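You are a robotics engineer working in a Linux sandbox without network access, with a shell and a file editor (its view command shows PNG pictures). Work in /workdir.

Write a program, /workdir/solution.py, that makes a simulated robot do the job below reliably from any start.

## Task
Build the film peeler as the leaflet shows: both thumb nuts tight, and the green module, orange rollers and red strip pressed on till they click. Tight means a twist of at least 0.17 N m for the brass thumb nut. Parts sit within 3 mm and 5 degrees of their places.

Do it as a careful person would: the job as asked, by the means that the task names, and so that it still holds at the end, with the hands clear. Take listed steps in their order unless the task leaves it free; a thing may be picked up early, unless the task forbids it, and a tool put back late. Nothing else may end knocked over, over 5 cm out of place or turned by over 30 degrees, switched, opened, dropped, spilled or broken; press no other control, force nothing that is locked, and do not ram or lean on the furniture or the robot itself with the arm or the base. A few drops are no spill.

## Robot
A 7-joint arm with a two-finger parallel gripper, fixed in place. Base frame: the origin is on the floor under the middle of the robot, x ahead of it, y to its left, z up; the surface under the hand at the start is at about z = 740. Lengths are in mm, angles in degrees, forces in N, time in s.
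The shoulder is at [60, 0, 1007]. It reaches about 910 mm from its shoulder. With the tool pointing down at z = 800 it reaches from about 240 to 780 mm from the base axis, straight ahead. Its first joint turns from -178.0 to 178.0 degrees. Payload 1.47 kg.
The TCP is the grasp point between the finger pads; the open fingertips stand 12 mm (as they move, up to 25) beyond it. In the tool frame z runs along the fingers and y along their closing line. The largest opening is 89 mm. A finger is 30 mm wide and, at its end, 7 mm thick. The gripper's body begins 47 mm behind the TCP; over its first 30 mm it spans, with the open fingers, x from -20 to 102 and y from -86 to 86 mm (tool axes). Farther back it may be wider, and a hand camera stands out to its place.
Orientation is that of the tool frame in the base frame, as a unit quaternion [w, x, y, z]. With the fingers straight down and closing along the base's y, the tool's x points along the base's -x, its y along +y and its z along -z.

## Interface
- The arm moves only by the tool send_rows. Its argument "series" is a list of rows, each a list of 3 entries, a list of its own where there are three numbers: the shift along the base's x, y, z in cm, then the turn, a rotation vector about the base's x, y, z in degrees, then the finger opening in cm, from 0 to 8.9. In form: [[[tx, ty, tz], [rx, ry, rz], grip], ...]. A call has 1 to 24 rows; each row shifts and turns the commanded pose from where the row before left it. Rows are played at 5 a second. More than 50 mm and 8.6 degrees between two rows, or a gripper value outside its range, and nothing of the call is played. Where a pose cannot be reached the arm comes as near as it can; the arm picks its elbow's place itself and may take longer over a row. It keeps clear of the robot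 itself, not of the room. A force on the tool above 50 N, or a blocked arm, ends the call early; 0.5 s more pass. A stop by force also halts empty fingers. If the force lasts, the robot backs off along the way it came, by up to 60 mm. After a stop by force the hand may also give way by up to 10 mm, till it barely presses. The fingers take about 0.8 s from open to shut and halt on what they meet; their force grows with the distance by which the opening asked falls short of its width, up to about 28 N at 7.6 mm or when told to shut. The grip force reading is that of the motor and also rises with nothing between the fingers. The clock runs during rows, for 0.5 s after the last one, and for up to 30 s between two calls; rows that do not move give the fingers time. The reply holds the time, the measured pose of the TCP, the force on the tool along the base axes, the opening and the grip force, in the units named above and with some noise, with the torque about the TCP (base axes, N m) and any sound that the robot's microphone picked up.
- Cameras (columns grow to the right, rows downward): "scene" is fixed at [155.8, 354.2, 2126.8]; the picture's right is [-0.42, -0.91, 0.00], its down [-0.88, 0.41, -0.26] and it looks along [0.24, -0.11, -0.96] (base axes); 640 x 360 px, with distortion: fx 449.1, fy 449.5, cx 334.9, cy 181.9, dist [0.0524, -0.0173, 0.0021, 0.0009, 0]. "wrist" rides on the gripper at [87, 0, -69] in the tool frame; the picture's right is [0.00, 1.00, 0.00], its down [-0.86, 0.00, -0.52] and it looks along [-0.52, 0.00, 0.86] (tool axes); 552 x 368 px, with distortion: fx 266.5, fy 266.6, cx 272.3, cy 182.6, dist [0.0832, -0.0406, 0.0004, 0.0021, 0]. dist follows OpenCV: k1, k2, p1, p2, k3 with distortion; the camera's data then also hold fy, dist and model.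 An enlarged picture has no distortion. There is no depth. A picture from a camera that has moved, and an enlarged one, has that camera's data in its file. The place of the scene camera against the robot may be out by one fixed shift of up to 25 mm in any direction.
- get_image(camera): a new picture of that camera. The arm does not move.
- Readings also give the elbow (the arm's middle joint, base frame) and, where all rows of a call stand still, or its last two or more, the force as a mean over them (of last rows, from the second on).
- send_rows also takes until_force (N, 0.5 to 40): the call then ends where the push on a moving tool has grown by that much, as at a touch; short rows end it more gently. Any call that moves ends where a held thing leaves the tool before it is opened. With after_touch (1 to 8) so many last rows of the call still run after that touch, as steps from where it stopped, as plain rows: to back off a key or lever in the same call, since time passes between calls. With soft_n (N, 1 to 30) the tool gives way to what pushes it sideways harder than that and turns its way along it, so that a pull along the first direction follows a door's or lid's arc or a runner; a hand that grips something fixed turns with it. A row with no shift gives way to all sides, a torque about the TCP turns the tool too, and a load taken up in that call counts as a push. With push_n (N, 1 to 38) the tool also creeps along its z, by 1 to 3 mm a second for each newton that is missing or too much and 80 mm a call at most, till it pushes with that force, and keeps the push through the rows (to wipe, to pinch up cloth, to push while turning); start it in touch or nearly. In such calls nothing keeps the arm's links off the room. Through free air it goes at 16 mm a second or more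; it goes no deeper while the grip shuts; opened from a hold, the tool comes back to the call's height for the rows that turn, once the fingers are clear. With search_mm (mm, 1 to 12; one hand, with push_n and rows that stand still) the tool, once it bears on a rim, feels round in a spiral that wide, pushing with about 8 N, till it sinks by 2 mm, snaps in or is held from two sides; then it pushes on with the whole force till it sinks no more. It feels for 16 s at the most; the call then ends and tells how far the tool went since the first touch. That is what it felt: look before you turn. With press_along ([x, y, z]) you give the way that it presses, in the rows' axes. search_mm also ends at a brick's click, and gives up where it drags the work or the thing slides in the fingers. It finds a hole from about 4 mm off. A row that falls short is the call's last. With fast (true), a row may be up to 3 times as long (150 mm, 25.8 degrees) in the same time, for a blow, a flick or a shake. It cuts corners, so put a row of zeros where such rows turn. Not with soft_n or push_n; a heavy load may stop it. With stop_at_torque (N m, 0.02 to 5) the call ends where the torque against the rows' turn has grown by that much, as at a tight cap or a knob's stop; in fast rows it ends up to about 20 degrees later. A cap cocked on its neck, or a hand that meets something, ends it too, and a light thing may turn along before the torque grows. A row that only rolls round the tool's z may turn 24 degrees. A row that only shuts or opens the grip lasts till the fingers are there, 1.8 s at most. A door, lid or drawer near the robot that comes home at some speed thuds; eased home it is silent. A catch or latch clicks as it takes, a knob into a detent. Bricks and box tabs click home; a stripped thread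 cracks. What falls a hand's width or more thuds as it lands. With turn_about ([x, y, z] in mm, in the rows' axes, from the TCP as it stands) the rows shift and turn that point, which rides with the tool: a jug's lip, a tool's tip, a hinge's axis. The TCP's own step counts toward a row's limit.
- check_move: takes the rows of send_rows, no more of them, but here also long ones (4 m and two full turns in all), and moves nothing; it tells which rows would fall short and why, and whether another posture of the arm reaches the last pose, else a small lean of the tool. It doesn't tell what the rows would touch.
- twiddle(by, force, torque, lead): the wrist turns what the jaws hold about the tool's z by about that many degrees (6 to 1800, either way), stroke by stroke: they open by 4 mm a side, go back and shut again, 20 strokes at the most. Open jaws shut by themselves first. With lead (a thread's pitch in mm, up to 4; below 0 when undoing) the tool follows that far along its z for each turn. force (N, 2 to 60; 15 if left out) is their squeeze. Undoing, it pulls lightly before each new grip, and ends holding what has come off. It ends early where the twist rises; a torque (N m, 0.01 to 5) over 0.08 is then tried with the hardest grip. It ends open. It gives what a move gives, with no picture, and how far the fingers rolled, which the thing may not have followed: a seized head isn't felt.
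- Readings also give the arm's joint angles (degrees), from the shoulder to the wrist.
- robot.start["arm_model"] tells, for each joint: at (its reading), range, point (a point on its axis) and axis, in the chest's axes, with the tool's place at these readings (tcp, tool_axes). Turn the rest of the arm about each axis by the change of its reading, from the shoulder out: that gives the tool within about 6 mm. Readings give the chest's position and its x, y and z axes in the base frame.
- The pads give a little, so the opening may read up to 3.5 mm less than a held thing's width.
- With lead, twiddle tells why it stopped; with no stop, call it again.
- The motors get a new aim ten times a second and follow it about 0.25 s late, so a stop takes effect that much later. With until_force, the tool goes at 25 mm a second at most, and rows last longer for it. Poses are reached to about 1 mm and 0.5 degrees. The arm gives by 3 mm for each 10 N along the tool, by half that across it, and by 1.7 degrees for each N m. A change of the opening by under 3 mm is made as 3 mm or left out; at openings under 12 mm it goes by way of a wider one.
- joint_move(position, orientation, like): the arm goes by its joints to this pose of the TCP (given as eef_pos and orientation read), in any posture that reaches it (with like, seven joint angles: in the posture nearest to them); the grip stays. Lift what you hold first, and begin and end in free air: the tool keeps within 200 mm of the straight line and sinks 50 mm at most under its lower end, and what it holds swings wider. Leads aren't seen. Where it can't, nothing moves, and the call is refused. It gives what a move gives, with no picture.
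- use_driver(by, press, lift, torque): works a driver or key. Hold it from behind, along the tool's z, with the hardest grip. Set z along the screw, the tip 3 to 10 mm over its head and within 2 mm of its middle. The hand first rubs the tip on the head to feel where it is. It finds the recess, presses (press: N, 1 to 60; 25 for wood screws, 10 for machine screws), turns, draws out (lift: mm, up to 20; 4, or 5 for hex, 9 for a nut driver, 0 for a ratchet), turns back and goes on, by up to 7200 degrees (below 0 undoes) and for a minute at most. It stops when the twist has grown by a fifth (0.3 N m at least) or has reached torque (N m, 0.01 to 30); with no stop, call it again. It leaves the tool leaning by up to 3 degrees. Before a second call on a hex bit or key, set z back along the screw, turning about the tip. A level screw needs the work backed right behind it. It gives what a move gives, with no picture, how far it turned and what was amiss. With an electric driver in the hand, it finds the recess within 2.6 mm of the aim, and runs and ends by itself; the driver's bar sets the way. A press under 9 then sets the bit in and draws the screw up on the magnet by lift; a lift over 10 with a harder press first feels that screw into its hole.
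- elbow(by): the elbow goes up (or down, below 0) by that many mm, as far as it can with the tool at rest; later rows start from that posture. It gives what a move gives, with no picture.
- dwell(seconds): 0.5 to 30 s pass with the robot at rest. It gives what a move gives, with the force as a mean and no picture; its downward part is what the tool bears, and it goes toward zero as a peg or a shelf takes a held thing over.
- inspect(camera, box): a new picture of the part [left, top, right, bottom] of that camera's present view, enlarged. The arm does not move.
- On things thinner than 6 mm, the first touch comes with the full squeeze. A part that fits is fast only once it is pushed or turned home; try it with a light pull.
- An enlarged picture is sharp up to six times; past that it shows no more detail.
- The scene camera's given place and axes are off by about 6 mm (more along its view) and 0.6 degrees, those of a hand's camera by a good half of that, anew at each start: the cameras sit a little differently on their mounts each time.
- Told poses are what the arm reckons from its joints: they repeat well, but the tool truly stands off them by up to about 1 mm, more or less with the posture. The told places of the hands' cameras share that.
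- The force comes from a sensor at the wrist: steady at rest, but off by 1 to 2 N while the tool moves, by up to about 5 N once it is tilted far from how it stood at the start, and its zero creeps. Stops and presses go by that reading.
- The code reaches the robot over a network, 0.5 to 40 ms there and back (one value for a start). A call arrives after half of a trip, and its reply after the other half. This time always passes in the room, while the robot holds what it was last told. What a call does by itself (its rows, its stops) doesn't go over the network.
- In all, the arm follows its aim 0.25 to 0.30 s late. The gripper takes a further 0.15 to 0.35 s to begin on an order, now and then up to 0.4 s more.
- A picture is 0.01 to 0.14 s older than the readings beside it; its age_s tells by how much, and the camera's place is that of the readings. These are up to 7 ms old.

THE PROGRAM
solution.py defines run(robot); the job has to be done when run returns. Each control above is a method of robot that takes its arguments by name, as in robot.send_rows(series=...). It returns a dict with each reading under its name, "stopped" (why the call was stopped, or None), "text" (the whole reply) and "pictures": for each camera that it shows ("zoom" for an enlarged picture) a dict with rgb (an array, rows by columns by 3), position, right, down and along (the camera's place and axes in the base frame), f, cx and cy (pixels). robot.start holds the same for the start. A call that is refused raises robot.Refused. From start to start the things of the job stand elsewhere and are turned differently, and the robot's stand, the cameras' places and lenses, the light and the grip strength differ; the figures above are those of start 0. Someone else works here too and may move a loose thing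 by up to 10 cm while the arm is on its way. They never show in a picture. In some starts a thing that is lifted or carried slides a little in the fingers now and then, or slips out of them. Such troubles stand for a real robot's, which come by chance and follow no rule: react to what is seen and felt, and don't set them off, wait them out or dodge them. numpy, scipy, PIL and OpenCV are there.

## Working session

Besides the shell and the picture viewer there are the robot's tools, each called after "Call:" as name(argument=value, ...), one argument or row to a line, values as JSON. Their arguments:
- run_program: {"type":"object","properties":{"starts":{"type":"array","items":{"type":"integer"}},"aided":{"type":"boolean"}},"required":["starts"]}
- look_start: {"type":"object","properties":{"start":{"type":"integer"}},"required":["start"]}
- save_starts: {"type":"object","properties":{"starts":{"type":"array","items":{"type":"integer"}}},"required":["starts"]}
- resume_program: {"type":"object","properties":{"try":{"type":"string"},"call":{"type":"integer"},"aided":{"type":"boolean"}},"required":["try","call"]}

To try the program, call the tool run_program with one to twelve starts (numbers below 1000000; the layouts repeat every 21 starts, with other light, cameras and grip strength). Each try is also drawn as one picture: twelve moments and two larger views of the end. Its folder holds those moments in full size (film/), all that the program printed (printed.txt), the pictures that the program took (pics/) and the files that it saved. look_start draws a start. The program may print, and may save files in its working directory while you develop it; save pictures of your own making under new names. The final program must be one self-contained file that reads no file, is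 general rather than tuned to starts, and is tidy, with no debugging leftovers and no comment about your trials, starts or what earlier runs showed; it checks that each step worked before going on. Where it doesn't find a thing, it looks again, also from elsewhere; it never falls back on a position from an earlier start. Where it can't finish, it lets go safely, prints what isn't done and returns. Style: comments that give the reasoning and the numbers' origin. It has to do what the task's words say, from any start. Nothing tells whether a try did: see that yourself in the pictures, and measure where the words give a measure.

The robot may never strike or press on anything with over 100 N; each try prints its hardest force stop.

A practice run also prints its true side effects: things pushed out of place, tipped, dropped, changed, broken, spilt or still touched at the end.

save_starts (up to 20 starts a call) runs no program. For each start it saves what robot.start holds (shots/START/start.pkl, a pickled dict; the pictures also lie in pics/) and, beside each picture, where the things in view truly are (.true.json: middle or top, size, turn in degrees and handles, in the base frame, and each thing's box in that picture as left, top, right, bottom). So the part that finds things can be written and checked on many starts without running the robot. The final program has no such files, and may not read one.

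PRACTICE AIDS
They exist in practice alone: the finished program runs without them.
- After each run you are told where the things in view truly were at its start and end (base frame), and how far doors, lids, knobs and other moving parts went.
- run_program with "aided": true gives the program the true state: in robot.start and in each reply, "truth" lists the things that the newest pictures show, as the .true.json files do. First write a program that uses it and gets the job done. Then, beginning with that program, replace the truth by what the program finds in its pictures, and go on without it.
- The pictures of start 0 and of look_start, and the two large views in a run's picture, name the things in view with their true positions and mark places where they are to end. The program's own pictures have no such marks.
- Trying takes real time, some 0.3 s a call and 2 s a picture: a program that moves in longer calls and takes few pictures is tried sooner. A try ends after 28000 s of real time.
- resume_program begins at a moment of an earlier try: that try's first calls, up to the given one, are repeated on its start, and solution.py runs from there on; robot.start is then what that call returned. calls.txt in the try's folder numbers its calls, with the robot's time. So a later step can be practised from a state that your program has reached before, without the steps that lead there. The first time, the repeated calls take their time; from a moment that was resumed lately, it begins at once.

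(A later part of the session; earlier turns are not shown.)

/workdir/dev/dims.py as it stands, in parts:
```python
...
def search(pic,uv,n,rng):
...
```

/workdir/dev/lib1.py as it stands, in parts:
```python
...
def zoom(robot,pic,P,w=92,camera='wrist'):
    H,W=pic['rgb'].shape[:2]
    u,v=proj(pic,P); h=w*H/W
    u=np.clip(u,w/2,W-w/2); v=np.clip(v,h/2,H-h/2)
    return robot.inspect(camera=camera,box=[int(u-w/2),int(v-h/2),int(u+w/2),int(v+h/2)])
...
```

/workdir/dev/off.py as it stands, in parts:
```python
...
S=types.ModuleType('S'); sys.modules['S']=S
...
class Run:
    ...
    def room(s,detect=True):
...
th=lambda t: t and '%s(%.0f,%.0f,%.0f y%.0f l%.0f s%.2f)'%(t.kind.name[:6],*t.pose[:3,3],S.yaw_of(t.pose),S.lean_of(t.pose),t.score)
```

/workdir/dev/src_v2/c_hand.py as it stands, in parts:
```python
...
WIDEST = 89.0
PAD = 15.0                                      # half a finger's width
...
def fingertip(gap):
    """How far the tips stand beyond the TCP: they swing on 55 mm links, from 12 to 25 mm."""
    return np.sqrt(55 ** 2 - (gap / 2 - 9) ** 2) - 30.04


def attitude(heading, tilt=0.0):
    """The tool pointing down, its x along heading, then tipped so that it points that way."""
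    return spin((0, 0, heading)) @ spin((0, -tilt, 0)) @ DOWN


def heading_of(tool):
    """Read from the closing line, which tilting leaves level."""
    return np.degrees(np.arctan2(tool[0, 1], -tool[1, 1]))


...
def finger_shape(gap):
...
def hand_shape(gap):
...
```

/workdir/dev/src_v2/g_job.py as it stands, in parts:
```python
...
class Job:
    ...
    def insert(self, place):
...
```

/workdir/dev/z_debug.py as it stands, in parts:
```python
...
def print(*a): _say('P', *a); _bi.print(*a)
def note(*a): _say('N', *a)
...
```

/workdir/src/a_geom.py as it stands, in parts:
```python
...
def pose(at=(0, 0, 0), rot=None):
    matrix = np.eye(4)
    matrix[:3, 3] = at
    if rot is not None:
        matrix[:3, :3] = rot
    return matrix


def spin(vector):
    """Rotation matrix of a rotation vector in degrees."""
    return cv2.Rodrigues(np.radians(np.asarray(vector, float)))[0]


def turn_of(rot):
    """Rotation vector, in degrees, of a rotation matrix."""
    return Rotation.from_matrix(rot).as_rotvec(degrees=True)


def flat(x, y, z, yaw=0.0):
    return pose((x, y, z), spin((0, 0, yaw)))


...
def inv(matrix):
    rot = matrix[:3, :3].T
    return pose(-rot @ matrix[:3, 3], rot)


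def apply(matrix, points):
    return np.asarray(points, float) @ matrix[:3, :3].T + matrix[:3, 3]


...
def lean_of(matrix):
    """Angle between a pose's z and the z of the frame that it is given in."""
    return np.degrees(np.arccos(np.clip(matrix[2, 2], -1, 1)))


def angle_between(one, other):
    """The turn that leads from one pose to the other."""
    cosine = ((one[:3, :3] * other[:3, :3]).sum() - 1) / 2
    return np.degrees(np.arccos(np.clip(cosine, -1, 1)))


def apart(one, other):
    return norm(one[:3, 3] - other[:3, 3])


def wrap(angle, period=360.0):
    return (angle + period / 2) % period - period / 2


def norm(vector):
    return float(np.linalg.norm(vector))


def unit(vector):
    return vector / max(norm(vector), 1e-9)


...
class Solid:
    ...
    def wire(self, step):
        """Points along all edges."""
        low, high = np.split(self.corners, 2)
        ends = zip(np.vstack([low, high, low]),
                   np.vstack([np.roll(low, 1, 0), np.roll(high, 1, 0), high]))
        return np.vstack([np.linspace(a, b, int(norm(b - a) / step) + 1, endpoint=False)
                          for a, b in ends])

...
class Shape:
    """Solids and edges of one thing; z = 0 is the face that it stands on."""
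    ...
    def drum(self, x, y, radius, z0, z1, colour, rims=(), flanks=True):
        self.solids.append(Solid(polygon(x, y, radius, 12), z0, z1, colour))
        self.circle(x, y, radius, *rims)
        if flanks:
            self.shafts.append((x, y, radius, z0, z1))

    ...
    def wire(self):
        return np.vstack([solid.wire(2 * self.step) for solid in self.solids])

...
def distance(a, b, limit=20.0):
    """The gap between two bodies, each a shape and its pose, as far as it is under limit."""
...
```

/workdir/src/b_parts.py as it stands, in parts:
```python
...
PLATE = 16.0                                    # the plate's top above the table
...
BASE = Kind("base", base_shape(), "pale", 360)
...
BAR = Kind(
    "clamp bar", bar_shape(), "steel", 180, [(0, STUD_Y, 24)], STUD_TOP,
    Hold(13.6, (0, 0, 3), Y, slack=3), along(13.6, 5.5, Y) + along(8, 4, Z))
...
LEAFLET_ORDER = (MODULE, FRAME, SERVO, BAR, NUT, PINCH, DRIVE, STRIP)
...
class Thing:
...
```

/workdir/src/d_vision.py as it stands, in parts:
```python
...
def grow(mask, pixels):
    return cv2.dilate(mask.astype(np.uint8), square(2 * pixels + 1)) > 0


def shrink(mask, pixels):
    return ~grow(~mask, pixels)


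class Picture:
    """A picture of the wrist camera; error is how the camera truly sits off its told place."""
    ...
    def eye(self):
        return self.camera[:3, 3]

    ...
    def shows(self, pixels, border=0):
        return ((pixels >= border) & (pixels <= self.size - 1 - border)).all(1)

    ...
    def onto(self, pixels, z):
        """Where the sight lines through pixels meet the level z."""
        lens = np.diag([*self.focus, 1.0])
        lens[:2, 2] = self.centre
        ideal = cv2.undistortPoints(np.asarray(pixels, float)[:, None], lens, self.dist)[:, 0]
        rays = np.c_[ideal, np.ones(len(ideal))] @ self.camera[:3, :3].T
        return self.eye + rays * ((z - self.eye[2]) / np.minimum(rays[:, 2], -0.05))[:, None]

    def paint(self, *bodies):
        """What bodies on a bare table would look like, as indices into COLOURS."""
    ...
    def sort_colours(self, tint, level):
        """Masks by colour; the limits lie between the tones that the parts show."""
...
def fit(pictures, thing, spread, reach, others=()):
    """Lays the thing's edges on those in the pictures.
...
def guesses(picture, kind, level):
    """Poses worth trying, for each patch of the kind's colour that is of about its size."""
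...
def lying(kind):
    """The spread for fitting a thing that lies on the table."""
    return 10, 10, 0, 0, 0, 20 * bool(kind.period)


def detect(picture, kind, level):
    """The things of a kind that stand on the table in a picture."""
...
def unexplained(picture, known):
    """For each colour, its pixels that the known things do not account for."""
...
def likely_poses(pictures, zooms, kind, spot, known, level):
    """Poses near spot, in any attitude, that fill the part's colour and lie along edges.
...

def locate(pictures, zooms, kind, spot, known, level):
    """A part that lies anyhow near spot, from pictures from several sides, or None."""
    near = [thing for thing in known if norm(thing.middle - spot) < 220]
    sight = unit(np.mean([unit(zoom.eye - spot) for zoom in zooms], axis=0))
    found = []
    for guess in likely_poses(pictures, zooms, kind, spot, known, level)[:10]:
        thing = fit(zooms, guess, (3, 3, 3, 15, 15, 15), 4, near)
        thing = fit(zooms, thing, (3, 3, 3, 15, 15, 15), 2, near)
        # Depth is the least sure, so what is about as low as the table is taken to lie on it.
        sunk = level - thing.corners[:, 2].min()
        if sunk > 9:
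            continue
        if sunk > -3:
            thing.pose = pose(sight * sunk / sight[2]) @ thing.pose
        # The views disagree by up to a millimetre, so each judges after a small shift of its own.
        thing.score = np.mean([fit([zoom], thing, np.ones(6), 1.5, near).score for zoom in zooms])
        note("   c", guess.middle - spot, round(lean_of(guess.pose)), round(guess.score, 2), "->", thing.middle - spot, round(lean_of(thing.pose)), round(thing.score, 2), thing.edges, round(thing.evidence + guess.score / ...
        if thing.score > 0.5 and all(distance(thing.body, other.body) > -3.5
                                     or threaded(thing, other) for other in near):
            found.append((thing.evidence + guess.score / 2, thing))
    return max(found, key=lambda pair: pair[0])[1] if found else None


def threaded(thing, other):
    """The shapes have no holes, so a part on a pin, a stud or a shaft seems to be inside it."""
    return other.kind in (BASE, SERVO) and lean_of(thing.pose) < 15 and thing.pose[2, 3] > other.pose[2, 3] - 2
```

```bash
cd /workdir; python3 - <<'E'
p='/workdir/src/d_vision.py'; s=open(p).read()
a=s.index('def locate')
s=s[:a]+'''def locate(pictures, zooms, kind, spot, known, level):
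    """A part that lies anyhow near spot, from pictures from several sides, or None."""
    near = [thing for thing in known if norm(thing.middle - spot) < 220]
    sight = unit(np.mean([unit(zoom.eye - spot) for zoom in zooms], axis=0))
    found = []
    for guess in likely_poses(pictures, zooms, kind, spot, known, level)[:10]:
        thing = fit(zooms, guess, (3, 3, 3, 15, 15, 15), 4, near)
        thing = fit(zooms, thing, (3, 3, 3, 15, 15, 15), 2, near)
        # The views disagree by up to a millimetre, so each judges after a small shift of its own.
        thing.score = np.mean([fit([zoom], thing, np.ones(6), 1.5, near).score for zoom in zooms])
        # Lean and depth are the least sure: what is nearly flat, or on the table, is taken to be so.
        rest = settled(thing)
        if np.abs(rest.corners - thing.corners).max() < 2.5:
            thing = rest
        sunk = level - thing.corners[:, 2].min()
        if sunk > -3:
            thing.pose = pose(sight * sunk / sight[2]) @ thing.pose
        note("   c", guess.middle - spot, round(lean_of(guess.pose)), round(guess.score, 2), "->", thing.middle - spot, round(lean_of(thing.pose)), round(thing.score, 2), thing.edges, round(thing.evidence + guess.score / 2, 2))
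        if thing.score > 0.55 and sunk < 9 and not any(coincide(thing, other) for other in near):
            found.append((thing.evidence + guess.score / 2, thing))
    return max(found, key=lambda pair: pair[0])[1] if found else None


def coincide(thing, other):
    """Whether a reading is that of a known thing, or lies in one (a 3 mm pin may run through it)."""
    return (other.kind is thing.kind and norm(other.middle - thing.middle) < 8
            or other.kind.shape.gap(apply(inv(other.pose), thing.middle[None])) < -3.2)
'''
open(p,'w').write(s)

p='/workdir/src/b_parts.py'; s=open(p).read()
s+='''

def resting_face(kind, down):
    """The face that a part falls on when let go with down (in its own axes) pointing down:
    the one through which the plumb line from its middle leaves it."""
    axes = (X, Y, Z) if kind.period else (unit(down * [1, 1, 0] + 1e-6 * X), Z)
    face = max(axes, key=lambda axis: abs(axis @ down) / norm(axis * kind.shape.size))
    return face * np.sign(face @ down)


def settled(thing):
    """The thing, turned about its middle till it lies on a face."""
    down, middle = -thing.pose[2, :3], np.mean(thing.kind.shape.bounds, axis=0)
    face = resting_face(thing.kind, down)
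    turn = unit(np.cross(face, down)) * np.degrees(np.arccos(min(1, face @ down)))
    if thing.kind is BAR and face[2] > 0:       # it is the same either way up
        return settled(replace(thing, pose=thing.pose @ pose(2 * middle, spin(180 * X))))
    return replace(thing, pose=thing.pose @ pose(middle, spin(turn)) @ pose(-middle))
'''
open(p,'w').write(s)

p='/workdir/src/c_hand.py'; s=open(p).read()
open(p,'w').write(s)
E
cat > src/e_arm.py <<'E'


# ---------------------------------------------------------------------------
# The arm. Its lengths are those of robot.start["arm_model"].
# ---------------------------------------------------------------------------

SHOULDER = np.array([60.0, 0.0, 1007.0])
UPPER_ARM, FOREARM = 297.7, 351.2
EASY_REACH, FULL_REACH = 639.0, 646.0           # of the 649 mm that both make when stretched


class Trouble(Exception):
    """A step did not work."""


def bearing(point):
    """The direction from the arm's first axis to a point."""
    return np.degrees(np.arctan2(point[1] - SHOULDER[1], point[0] - SHOULDER[0]))


def roll_of(tool):
    """About what the last joint has to turn, from the camera facing away from the robot."""
    return wrap(heading_of(tool) - bearing(tool[:3, 3]))


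def wrist_of(tool):
    """The wrist lies 247 mm behind the TCP and 76 mm aside, towards the shoulder."""
    ray, axis = tool[:3, 3] - SHOULDER, tool[:3, 2]
    return tool[:3, 3] - 247 * axis - 76 * unit(ray - axis * (ray @ axis))


def stretch_of(tool):
    return norm(wrist_of(tool) - SHOULDER)


def bend_of(tool):
    """About the sixth joint's angle with the elbow up; near and below 0 the wrist flips over."""
    line, span = wrist_of(tool) - SHOULDER, stretch_of(tool)
    cosine = (FOREARM ** 2 + span ** 2 - UPPER_ARM ** 2) / (2 * FOREARM * span)
    angles = np.degrees(np.arccos(np.clip([tool[:3, 2] @ line / span, cosine], -1, 1)))
    return angles[0] - angles[1] - 13           # the forearm's axis is set off by 13 degrees


def in_reach(tool, reach=EASY_REACH):
    """The wrist also keeps 130 mm off the robot's own column, and the last joint 10 degrees
    off its end."""
    line = wrist_of(tool) - SHOULDER
    return norm(line) < reach and norm(line[:2]) > 130 and abs(roll_of(tool)) < 165


def drawn_in(tool, reach=EASY_REACH):
    """The pose, brought as much nearer to the robot as it takes to reach it."""
    for _ in range(60):
        if stretch_of(tool) > reach:
            tool = pose(-3 * unit((tool[:3, 3] - SHOULDER) * [1, 1, 0])) @ tool
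    return tool


def backed(tool, by):
    return tool @ pose((0, 0, -by))


def raised(place, by):
    return pose((0, 0, by)) @ place


def between(start, goal, shares):
    """Poses on the straight line; the tool turns the way that the last joint allows."""
    swing = roll_of(goal) - roll_of(start) + bearing(goal[:3, 3]) - bearing(start[:3, 3])
    rest = turn_of(spin((0, 0, -swing)) @ goal[:3, :3] @ start[:3, :3].T)
    return [pose(start[:3, 3] + share * (goal - start)[:3, 3],
                 spin((0, 0, share * swing)) @ spin(share * rest) @ start[:3, :3])
            for share in shares]


def swung(start, goal, shares):
    """Poses on an arc round the first axis, on which the arm's posture changes the least."""
    def about(angle):
        return flat(*SHOULDER, angle) @ pose(-SHOULDER)

    turn = bearing(goal[:3, 3]) - bearing(start[:3, 3])
    return [about(share * turn) @ place
            for share, place in zip(shares, between(start, about(-turn) @ goal, shares))]


def steps_for(start, goal, shift, turn):
    """How many steps of at most shift and turn lead from start to goal."""
    angle = 50 * angle_between(*between(start, goal, (0, 0.02)))
    return max(1, int(np.ceil(max(apart(start, goal) / shift, angle / turn))))


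def eased(start, goal, speed):
    """Shares of the way that start and end gently; speed is the longest row."""
    count = steps_for(start, goal, speed / 1.6, 8 / 1.6)
    return (1 - np.cos(np.pi * np.arange(count + 1) / count)) / 2


class Arm:
    """Moves the tool, in the frame in which the wrist camera's places are told."""

    def __init__(self, robot):
        self.robot, self.reply = robot, robot.start
        self.camera_error = np.eye(4)
        told = self._picture(robot.start, "wrist").tool
        self.offset = np.array(robot.start["eef_pos"]) - told[:3, 3]
        self.opening = WIDEST
        self.clicks = 0                         # how many have been heard
        self._lost_track()

    @property
    def tool(self):
        w, x, y, z = self.reply["orientation"]
        return pose(self.reply["eef_pos"] - self.offset,
                    Rotation.from_quat([x, y, z, w]).as_matrix())

    @property
    def gap(self):
        return self.reply["finger_gap"]

    @property
    def is_twisted(self):
        """Rows can leave the elbow hanging sideways or the wrist flipped, with little room left."""
        joints = self.reply["joint angles"]
        return abs(joints[2]) > 55 or abs(joints[4]) > 100 or joints[5] < -25

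    def _lost_track(self):
        self.aim, self.readings = self.tool, 1

    def _keep_track(self):
        """Rows count from the commanded pose, which is not told. Readings scatter round it by
        half a millimetre, so it is reckoned from the rows and from the mean of the readings."""
        self.readings = min(self.readings + 1, 8)
        self.aim = between(self.aim, self.tool, [1 / self.readings])[0]

    def _use(self, control, **arguments):
        try:
            self.reply = getattr(self.robot, control)(**arguments)
        except self.robot.Refused as refusal:
            self._lost_track()
            raise Trouble(f"{control} was refused: {refusal}") from None
        self.clicks += bool(re.search("heard.*(snap|click)", self.reply["text"]))

    def call(self, control, **arguments):
        """Uses a control that finds its own end."""
        self._use(control, **arguments)
        self._lost_track()
        return self.reply

    def play(self, poses, **options):
        """Sends poses as rows; returns whether a touch or the control itself ended them."""
        rows = []
        for goal in poses:
            count = steps_for(self.aim, goal, 48, 8.4)          # a row's limits
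            for place in between(self.aim, goal, np.arange(1, count + 1) / count):
                rows.append([((place - self.aim)[:3, 3] / 10).tolist(),
                             turn_of(place[:3, :3] @ self.aim[:3, :3].T).tolist(),
                             self.opening / 10])
                self.aim = place
        for first in range(0, len(rows), 24):
            self._use("send_rows", series=rows[first:first + 24], **options)
            stopped, short = self.reply["stopped"], "out of reach" in self.reply["text"]
            if stopped or short or "push_n" in options:
                self._lost_track()
                if stopped and (not options or "left the tool" in stopped):
                    raise Trouble(f"the arm was {stopped.split(';')[0]}")
                if short and not stopped and apart(self.tool, poses[-1]) > 2:
                    raise Trouble("the arm fell short")
                return bool(stopped)
        if norm(self.reply["force"]) < 6:
            self._keep_track()
        return False

    def move(self, goal, speed=45.0):
        """Straight through free air."""
        self.play(between(self.aim, goal, eased(self.aim, goal, speed)[1:]))

    def feel(self, goal, force, speed):
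        """Goes towards goal until the tool touches something; returns whether it did."""
        count = steps_for(self.aim, goal, speed, 4)
        shares = np.arange(1, count + 1) / count
        return self.play(between(self.aim, goal, shares), until_force=force)

    def push(self, force, **options):
        self.play([self.aim] * 6, push_n=force, **options)

    def grip(self, opening):
        self.opening = float(np.clip(opening, 0, WIDEST))
        self.play([self.aim] * 2)

    def unwind(self, goal):
        """To a pose in free air by the joints, with the elbow up and the wrist straight, which
        leaves the last joint the most room to both sides."""
        x, y, z, w = Rotation.from_matrix(goal[:3, :3]).as_quat()
        like = [bearing(goal[:3, 3]), 10, 0, 100, 0, 70, -roll_of(goal)]
        self.call("joint_move", position=(goal[:3, 3] + self.offset).tolist(),
                  orientation=[w, x, y, z], like=[float(angle) for angle in like])

    def _picture(self, reply, name):
        return Picture(reply["pictures"][name], self.camera_error, self.gap)

    def picture(self):
        return self._picture(self.robot.get_image(camera="wrist"), "wrist")

    def enlarged(self, picture, points, margin):
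        """An enlarged picture of points and margin mm round them, from where picture was taken."""
        corners = picture.pixels(points)
        low, high = np.clip([corners.min(0), corners.max(0)], 0, picture.size)
        wanted = (high - low + 2 * margin * picture.scale(points.mean(0))) / picture.size
        size = picture.size * np.clip(wanted.max(), 1 / 6, 1)       # sharp up to six times
        corner = np.clip((low + high - size) / 2, 0, picture.size - size)
        box = [int(value) for value in (*corner, *(corner + size))]
        return self._picture(self.robot.inspect(camera="wrist", box=box), "zoom")


WRIST = Shape(8.0)
WRIST.drum(0, 0, 110, -45, 45, None)            # its housing, 90 mm thick, juts out to one side
E
cat > src/f_room.py <<'E'


# ---------------------------------------------------------------------------
# What is known of the table: the peeler, the loose parts and the free space.
# ---------------------------------------------------------------------------

class Room:
    def __init__(self, base, tint):
        self.base, self.tint = base, tint
        self.level = base.pose[2, 3] - PLATE
        self.fitted, self.loose = [], []        # the poses of fitted parts are on the base
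        self.views = []                         # pictures, with their pixels of bare table
        self.failures = []                      # the tool's poses in grips that did not work

    def peeler_at(self, base):
        return [base] + [Thing(part.kind, base.pose @ part.pose) for part in self.fitted]

    @property
    def peeler(self):
        return self.peeler_at(self.base)

    @property
    def things(self):
        return self.peeler + self.loose

    def vacant(self, kind):
        return [flat(*seat) for seat in kind.seats
                if not any(part.kind is kind and apart(part.pose, flat(*seat)) < 1 for part in self.fitted)]

    def on_the_bench(self, point):
        """The parts lie round the base; things farther off belong to other work."""
        x, y, _ = apply(inv(self.base.pose), point)
        return abs(x) < 560 and y < 450 and point[0] > 265

    def on_the_peeler(self, point):
        x, y, _ = apply(inv(self.base.pose), point)
        return abs(x) < 112 and abs(y) < 65

    def stands(self, thing):
        """Whether a part stands upright on the table, as all do at first."""
        return lean_of(thing.pose) < 1 and abs(thing.pose[2, 3] - self.level) < 0.5

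    def forget(self, thing):
        self.loose = [other for other in self.loose if other is not thing]

    def update(self, picture):
        """Strikes off the parts that have gone and enters those that stand in the picture."""
        picture.sort_colours(self.tint, self.level)
        self.loose = [thing for thing in self.loose if not self.has_gone(picture, thing)]
        for kind in LEAFLET_ORDER:
            for thing in detect(picture, kind, self.level):
                # Lifted a little, so that two flat things do not merely touch with their faces.
                lifted = kind.shape, raised(thing.pose, 2)
                rivals = [other for other in self.things if distance(lifted, other.body) < -1
                          or norm(thing.middle - other.middle) < 12]
                # Of two readings of one place the newer holds, unless it is clearly the worse.
                if self.on_the_bench(thing.middle) and all(
                        other in self.loose and self.stands(other)
                        and thing.score > other.score - 0.1 for other in rivals):
                    self.loose = [other for other in self.loose if other not in rivals] + [thing]

    @staticmethod
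    def has_gone(picture, thing):
        area = (picture.paint(thing.body) > 0) & picture.open_view
        return (picture.shows(picture.pixels(thing.corners)).mean() > 0.45
                and area.sum() > 30 and picture.colours["table"][area].mean() > 0.75)

    def strangers(self, picture, kind):
        """Where patches of a part's colour lie that no known thing accounts for."""
        patch = unexplained(picture, self.things)[kind.colour]
        scale = picture.scale(picture.onto(picture.centre[None], self.level)[0])
        patch = grow(shrink(patch, 1), 1 + 3 * scale)           # drops specks, joins pieces
        spots = []
        for contour in cv2.findContours(patch.astype(np.uint8), cv2.RETR_EXTERNAL,
                                        cv2.CHAIN_APPROX_NONE)[0]:
            middle = np.array([cv2.minAreaRect(contour)[0]])
            spot = picture.onto(middle, self.level + PLATE + 20)[0]
            if not self.on_the_peeler(spot):
                spot = picture.onto(middle, self.level + 10)[0]
            # Where the table never showed bare, the patch is of something that was always there.
            if (cv2.contourArea(contour) > 130 * scale ** 2 and self.on_the_bench(spot)
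                    and self.is_free(spot[None])):
                spots.append(spot)
        return spots

    def follow_base(self, picture):
        """Finds the base anew if it is no longer where it was."""
        def fitted(place, reach):
            base = Thing(BASE, place)
            return fit([picture], base, lying(BASE), reach, self.peeler_at(base)[1:])

        if fitted(self.base.pose, 2).score < 0.5:
            places = [self.base.pose, *itertools.chain(*guesses(picture, BASE, self.level))]
            best = max((fitted(place, 10) for place in places), key=lambda base: base.score)
            self.base = best if best.score > 0.6 else self.base

    def carve(self, picture):
        """A sight line that ends on the table or on a known part runs through free space."""
        known = grow(picture.paint(*(thing.body for thing in self.things)) > 0, 6)
        bare = picture.colours["table"] | known & picture.open_view
        self.views.append((picture, shrink(cv2.medianBlur(bare.astype(np.uint8), 5) > 0, 3)))

    def is_free(self, points):
        """Whether points keep off all that is no part: leaflet, wall and other people's work.

        Nothing there overhangs, so a high point is free if the place under it is; and the floor
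        beyond the front edge is no obstacle, so the table's front strip stands in for it.
        """
        points = np.c_[np.maximum(points[:, 0], 360), points[:, 1],
                       np.clip(points[:, 2], self.level, self.level + 90)]
        for picture, bare in self.views:
            pixels = picture.pixels(points)
            seen = picture.shows(pixels) & (points[:, 2] < picture.eye[2] - 30)
            seen[seen] = bare[tuple(pixels[seen].round().astype(int).T[::-1])]
            points = points[~seen]
            if not len(points):
                return True
        return False

    def hand(self, tool, gap):
        """The bodies of the hand and, where a tilted tool brings it low, of the wrist."""
        wrist = wrist_of(tool)
        low = wrist[2] < self.level + 140
        return [(hand_shape(round(gap)), tool)] + low * [(WRIST, pose(wrist))]

    def clearance(self, bodies, but=None, enough=-np.inf):
        """How near bodies come to the known things, up to 20 mm; 0 outside the free space.
        The answer is final as soon as it is under enough."""
        least, things = 20.0, [thing for thing in self.things if thing is not but]
        for shape, place in bodies:
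            corners = apply(place, shape.corners)
            low, high = corners.min(0) - 20, corners.max(0) + 20
            for thing in things:
                if (thing.corners.min(0) < high).all() and (thing.corners.max(0) > low).all():
                    least = min(least, distance((shape, place), thing.body, max(least, 1.0)))
                    if least < enough:
                        return least
            if not self.is_free(apply(place, shape.wire[::3])):
                return min(least, 0.0)
        return least
E
cat > src/f_grips.py <<'E'
E
rm src/f_grips.py
cat > src/g_grips.py <<'E'


# ---------------------------------------------------------------------------
# Choosing a grip. Costs are in rough units of risk: 10 degrees of tilt make one.
# ---------------------------------------------------------------------------

STAND_OFF = 100.0       # from this far back along the tool the part shows whole, above the fingers
TILTS = range(-30, 61, 10)              # beyond these the camera or the wrist meets the table
SKEWS = (0, -20, 20, -40, 40, -55, 55)  # the fingers turn a flat-sided part straight as they shut
PAD_PLACES = (0, -6, 6, -10, 10, -13, 13)


@dataclass
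class Grip:
    thing: Thing
    hold: Hold
    tool: np.ndarray        # where the fingers shut
    opening: int
    in_hand: np.ndarray     # the part in the tool's axes once they have
    cost: float
    ending: float = 0.0     # the tool's tilt for setting the part down
    turns_left: int = 0     # the quarter turns that it then still needs to stand upright

    @property
    def fits(self):
        return self.hold is self.thing.kind.hold

    def clearance(self, room):
        """The least room that the hand has on its way in; 0 where it cannot go."""
        hand, thing = room.hand(self.tool, self.opening), self.thing
        shut = finger_shape(round(self.hold.width + 2)), np.eye(4)
        if (lowest(hand) < room.level + 1 or distance(hand[0], thing.body, 2) < 1
                or distance(shut, (thing.kind.shape, self.in_hand), 2) < 0):
            return 0.0
        least = 20.0
        for back in (0, 20, 50, STAND_OFF):
            hand = room.hand(backed(self.tool, back), self.opening)
            least = min(least, room.clearance(hand, but=thing, enough=1))
            if least < 1:
                return 0.0
        straightened = self.tool @ self.in_hand
        if not self.fits and angle_between(straightened, thing.pose) > 1:
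            sweep = between(thing.pose, straightened, (0.3, 0.65, 1))
            least = min(least, room.clearance([(thing.kind.shape, place) for place in sweep], thing))
        return least


def lowest(bodies):
    return min(apply(place, shape.corners)[:, 2].min() for shape, place in bodies)


def facing_down(at, line):
    """The pose with y along a closing line and z as nearly down as that allows."""
    across = unit(np.cross(line, -Z))
    return pose(at, np.c_[across, line, np.cross(across, line)])


def posture_cost(tool, reach, present):
    """What speaks against a pose of the arm; present is the tool's pose if it is already near."""
    ends = tool, backed(tool, STAND_OFF)
    if not all(in_reach(end, reach) for end in ends):
        return np.inf
    turn = abs(roll_of(tool)) / 60 if present is None else angle_between(tool, present) / 20
    return turn + max(0, stretch_of(tool) - EASY_REACH) + max(0, 10 - bend_of(ends[1])) / 12


def fitting_grips(thing, present):
    kind, hold = thing.kind, thing.kind.hold
    in_hand = inv(backed(facing_down(hold.at, hold.axis), fingertip(hold.width)))
    for turn in np.arange(0, 360, kind.period or 15) if lean_of(thing.pose) < 1 else ():
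        tool = thing.pose @ flat(0, 0, 0, turn) @ inv(in_hand)
        yield Grip(thing, hold, tool, round(hold.width + 2 * hold.slack), in_hand,
                   posture_cost(tool, EASY_REACH, present))


def closing_lines(thing):
    """The spare holds whose closing line is within 33 degrees of level, each with its pose."""
    level_turn = np.degrees(np.arctan2(-thing.pose[2, 0], thing.pose[2, 1]))
    for hold in thing.kind.spares:
        all_round = not thing.kind.period and hold.axis is not Z
        for turn in level_turn + np.arange(0, 180, 15) if all_round else (0,):
            line = thing.pose[:3, :3] @ spin(turn * Z) @ hold.axis
            for side in (1, -1) if abs(line[2]) < 0.55 else ():
                yield hold, facing_down(apply(thing.pose, hold.at), side * line)


def turns_left(kind, face):
    """A part on its side is one quarter turn from upright if it can be held by the axis of that
    turn; if not, or upside down, it has to be stood on another side first."""
    if abs(face[2]) > 0.5:
        return 0 if face[2] < 0 or kind is BAR else 2
    usable = not kind.period or any(abs(hold.axis @ np.cross(face, Z)) > 0.5 for hold in kind.spares)
    return 1 if usable else 2


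def fetching_grips(thing, present):
    """Grips to bring a part to a better place, turned as far towards upright as can be."""
    kind, floor = thing.kind, thing.corners[:, 2].min()
    downs = np.array([-attitude(0, tilt)[2] for tilt in TILTS])     # in the tool's axes
    for (hold, frame), tilt in itertools.product(closing_lines(thing), TILTS):
        tilted, tip = pose(rot=spin(tilt * Y)), fingertip(hold.width)
        fingers = finger_shape(round(hold.width)).corners
        # For each tilt of setting it down: how the part would come to lie, and how far it tips.
        plumbs = downs @ (inv(frame @ tilted) @ thing.pose)[:3, :3]
        faces = [resting_face(kind, plumb) for plumb in plumbs]
        lefts = np.array([turns_left(kind, face) for face in faces])
        tipping = np.degrees(np.arccos(np.minimum(1, (plumbs * faces).sum(1))))
        for skew in SKEWS if kind.period and lean_of(thing.pose) < 1 else (0,):
            slant = np.radians(abs(skew))
            opening = round((hold.width + 24 * np.sin(slant)) / np.cos(slant) + 2 * hold.slack)
            skewed = frame @ flat(0, 0, 0, skew) @ tilted
            if opening > WIDEST or not in_reach(backed(skewed, tip), FULL_REACH + 25):
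                continue
            for place in PAD_PLACES:
                # As deep as the support allows, less 2 mm; or shallow, if there is no room.
                pad = pose((-place, 0, -tip))
                deepest = (apply(skewed @ pad, fingers)[:, 2].min() - floor - 2) / -skewed[2, 2]
                for depth in {min(deepest, 10), min(deepest, 3)} if deepest > 1.2 else ():
                    tool = skewed @ backed(pad, -depth)
                    in_hand = inv(frame @ tilted @ backed(pad, -depth)) @ thing.pose
                    drops = np.maximum(0, 2 + (fingers @ downs.T).max(0)
                                       - (apply(in_hand, kind.shape.corners) @ downs.T).max(0))
                    endings = 15 * lefts + tipping / 8 + drops / 2
                    best = endings.argmin()
                    cost = (posture_cost(tool, FULL_REACH, present) + endings[best] + abs(tilt) / 10
                            + abs(skew) / 8 + 6 * abs(frame[2, 1]) + abs(hold.at[0]) / 20
                            + 5 / min(depth, PAD - abs(place), 6))
                    yield Grip(thing, hold, tool, opening, in_hand, cost, TILTS[best], lefts[best])


def best_grip(room, grips):
    """The cheapest grip, counting in a lack of room and failures at the same place."""
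    best, least = None, np.inf
    for grip in sorted(grips, key=lambda grip: grip.cost):
        cost = grip.cost + 8 * sum(apart(grip.tool, tool) < 12 and angle_between(grip.tool, tool) < 25
                                   for tool in room.failures)
        if grip.cost >= least:
            break
        clearance = grip.clearance(room) if cost < least else 0
        cost += 0.7 * max(0, 8 - clearance) + 4 * (clearance < 2.5)
        if clearance >= 1 and cost < least:
            best, least = grip, cost
    return best if least < (12 if best and best.fits else np.inf) else None


def plan_grip(room, thing, present=None):
    """The grip for fitting the part, or else one to fetch it."""
    return (best_grip(room, fitting_grips(thing, present))
            or best_grip(room, fetching_grips(thing, present)))


def resting_place(room, grip, near):
    """The tool's pose for setting a part down where the next grip has room, and how it lies then."""
    kind, fallback = grip.thing.kind, None
    spots = [np.array([x, y]) for x in range(400, 741, 30)
             for y in room.base.pose[1, 3] + np.arange(-390, 391, 30)]
    spots = sorted((spot for spot in spots if 400 < norm(spot - SHOULDER[:2]) < 680),
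                   key=lambda spot: norm(spot - near[:2]))
    # A part that is still to be turned is laid crosswise, where the tool can tilt the farthest.
    rolls = (80, -80, 50, -50, 0) if grip.turns_left else (0, 35, -35, 70, -70, 100, -100)
    tries = 12
    for spot, roll in itertools.product(spots, rolls):
        tool = pose(rot=attitude(bearing(spot) + roll, grip.ending))
        part = Thing(kind, tool @ grip.in_hand)
        height = min(lowest([part.body]), lowest([(hand_shape(round(grip.hold.width)), tool)]) - 2)
        tool[:3, 3] = *(spot - part.middle[:2]), room.level - height
        there = settled(Thing(kind, tool @ grip.in_hand))
        there.pose = raised(there.pose, room.level - lowest([there.body]))
        hands = [body for back in (0, 45) for body in room.hand(backed(tool, back), grip.opening)]
        if (not in_reach(tool) or bend_of(tool) < 10
                or room.clearance([there.body], grip.thing, 15) < 15
                or room.clearance(hands, grip.thing, 6) < 6):
            continue
        fallback = fallback or (tool, there)
        if grip.turns_left and tries:
            following, tries = best_grip(room, fetching_grips(there, None)), tries - 1
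            if following and following.turns_left < grip.turns_left:
                return tool, there
        elif best_grip(room, fitting_grips(there, None)):
            return tool, there
    if not fallback:
        raise Trouble(f"there is no room to set the {kind.name} down")
    return fallback
E
cat > dev/t_plan.py <<'E'
import sys,time; sys.path.insert(0,'/workdir/dev')
from off import *
def gr(g): return g and 'w%g at%s op%d tilt%.0f roll%.0f bend%.0f str%.0f end%d left%d cost%.1f'%(g.hold.width,g.hold.at[0],g.opening,180-S.lean_of(g.tool),S.roll_of(g.tool),S.bend_of(g.tool),S.stretch_of(g.tool),g.ending,g.turns_left,g.cost)
if __name__=='__main__':
  for a in sys.argv[1:]:
    r=Run(a if '_' in a else f'013_start{a}'); room=r.room(False); n={k.name:sum(t.kind is k for t in room.loose) for k in S.LEAFLET_ORDER}
    print('==',a,'base',room.base.pose[:2,3],[(k.name,n[k.name]) for k in S.LEAFLET_ORDER if n[k.name]!=len(k.seats)])
    for kind in S.LEAFLET_ORDER:
        ts=[t for t in room.loose if t.kind is kind]
        for t in sorted(ts,key=lambda t:S.apart(t.pose,room.base.pose)):
            t0=time.time(); g=S.plan_grip(room,t)
            if not g or not g.fits:
                try: rp=g and S.resting_place(room,g,t.middle)
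                except S.Trouble: rp=None
                print('  ',th(t),'r%.0f'%S.norm(t.middle[:2]-[60,0]),gr(g) or 'NONE <<<<',rp and '-> (%.0f,%.0f) roll%.0f'%(*rp[1].middle[:2],S.roll_of(rp[0])),'%.0fs'%(time.time()-t0),flush=True)
            room.forget(t)
E
cat > dev/tp.sh <<'E'
cd /workdir; export OMP_NUM_THREADS=1; python3 dev/t_plan.py $1 > /tmp/a.txt 2>&1 & python3 dev/t_plan.py $2 > /tmp/b.txt 2>&1; wait; cat /tmp/a.txt /tmp/b.txt
E
sh dev/tp.sh "0 1 2 3 4 5" "6 7 8 9 10 11"
```

```text
== 0 base [546.7 220.7] []
Traceback (most recent call last):
  File "/workdir/dev/t_plan.py", line 11, in <module>
    t0=time.time(); g=S.plan_grip(room,t)
                      ~~~~~~~~~~~^^^^^^^^
  File "S", line 1448, in plan_grip
  File "S", line 1438, in best_grip
  File "S", line 1329, in clearance
  File "S", line 1283, in hand
TypeError: can't multiply sequence by non-int of type 'numpy.bool'
== 6 base [547.3 270.5] []
Traceback (most recent call last):
  File "/workdir/dev/t_plan.py", line 11, in <module>
    t0=time.time(); g=S.plan_grip(room,t)
                      ~~~~~~~~~~~^^^^^^^^
  File "S", line 1448, in plan_grip
  File "S", line 1438, in best_grip
  File "S", line 1329, in clearance
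  File "S", line 1283, in hand
TypeError: can't multiply sequence by non-int of type 'numpy.bool'
```

```bash
cd /workdir; ls; ls src dev; wc -l src/*
```

```text
__pycache__
dev
pics
runs
shots
solution.py
src
start0
dev:
E0.npy
cls.py
col.py
dims.py
dims2.py
fit_base.py
fit_base2.py
fit_base3.py
fit_parts.py
fit_parts2.py
fitall.py
g_job_old.py
lg.sh
lib0.py
lib1.py
mk.sh
off.py
pc.py
sheet.py
src_v1
src_v2
stats.py
stats2.py
t_detect.py
t_locate.py
t_mask.py
t_plan.py
tl.sh
tp.sh
vis0.py
y_gym1.py
z_debug.py

src:
a_geom.py
b_parts.py
c_hand.py
d_vision.py
e_arm.py
f_room.py
g_grips.py
  249 src/a_geom.py
  227 src/b_parts.py
   51 src/c_hand.py
  416 src/d_vision.py
  216 src/e_arm.py
  140 src/f_room.py
  183 src/g_grips.py
 1482 total
```

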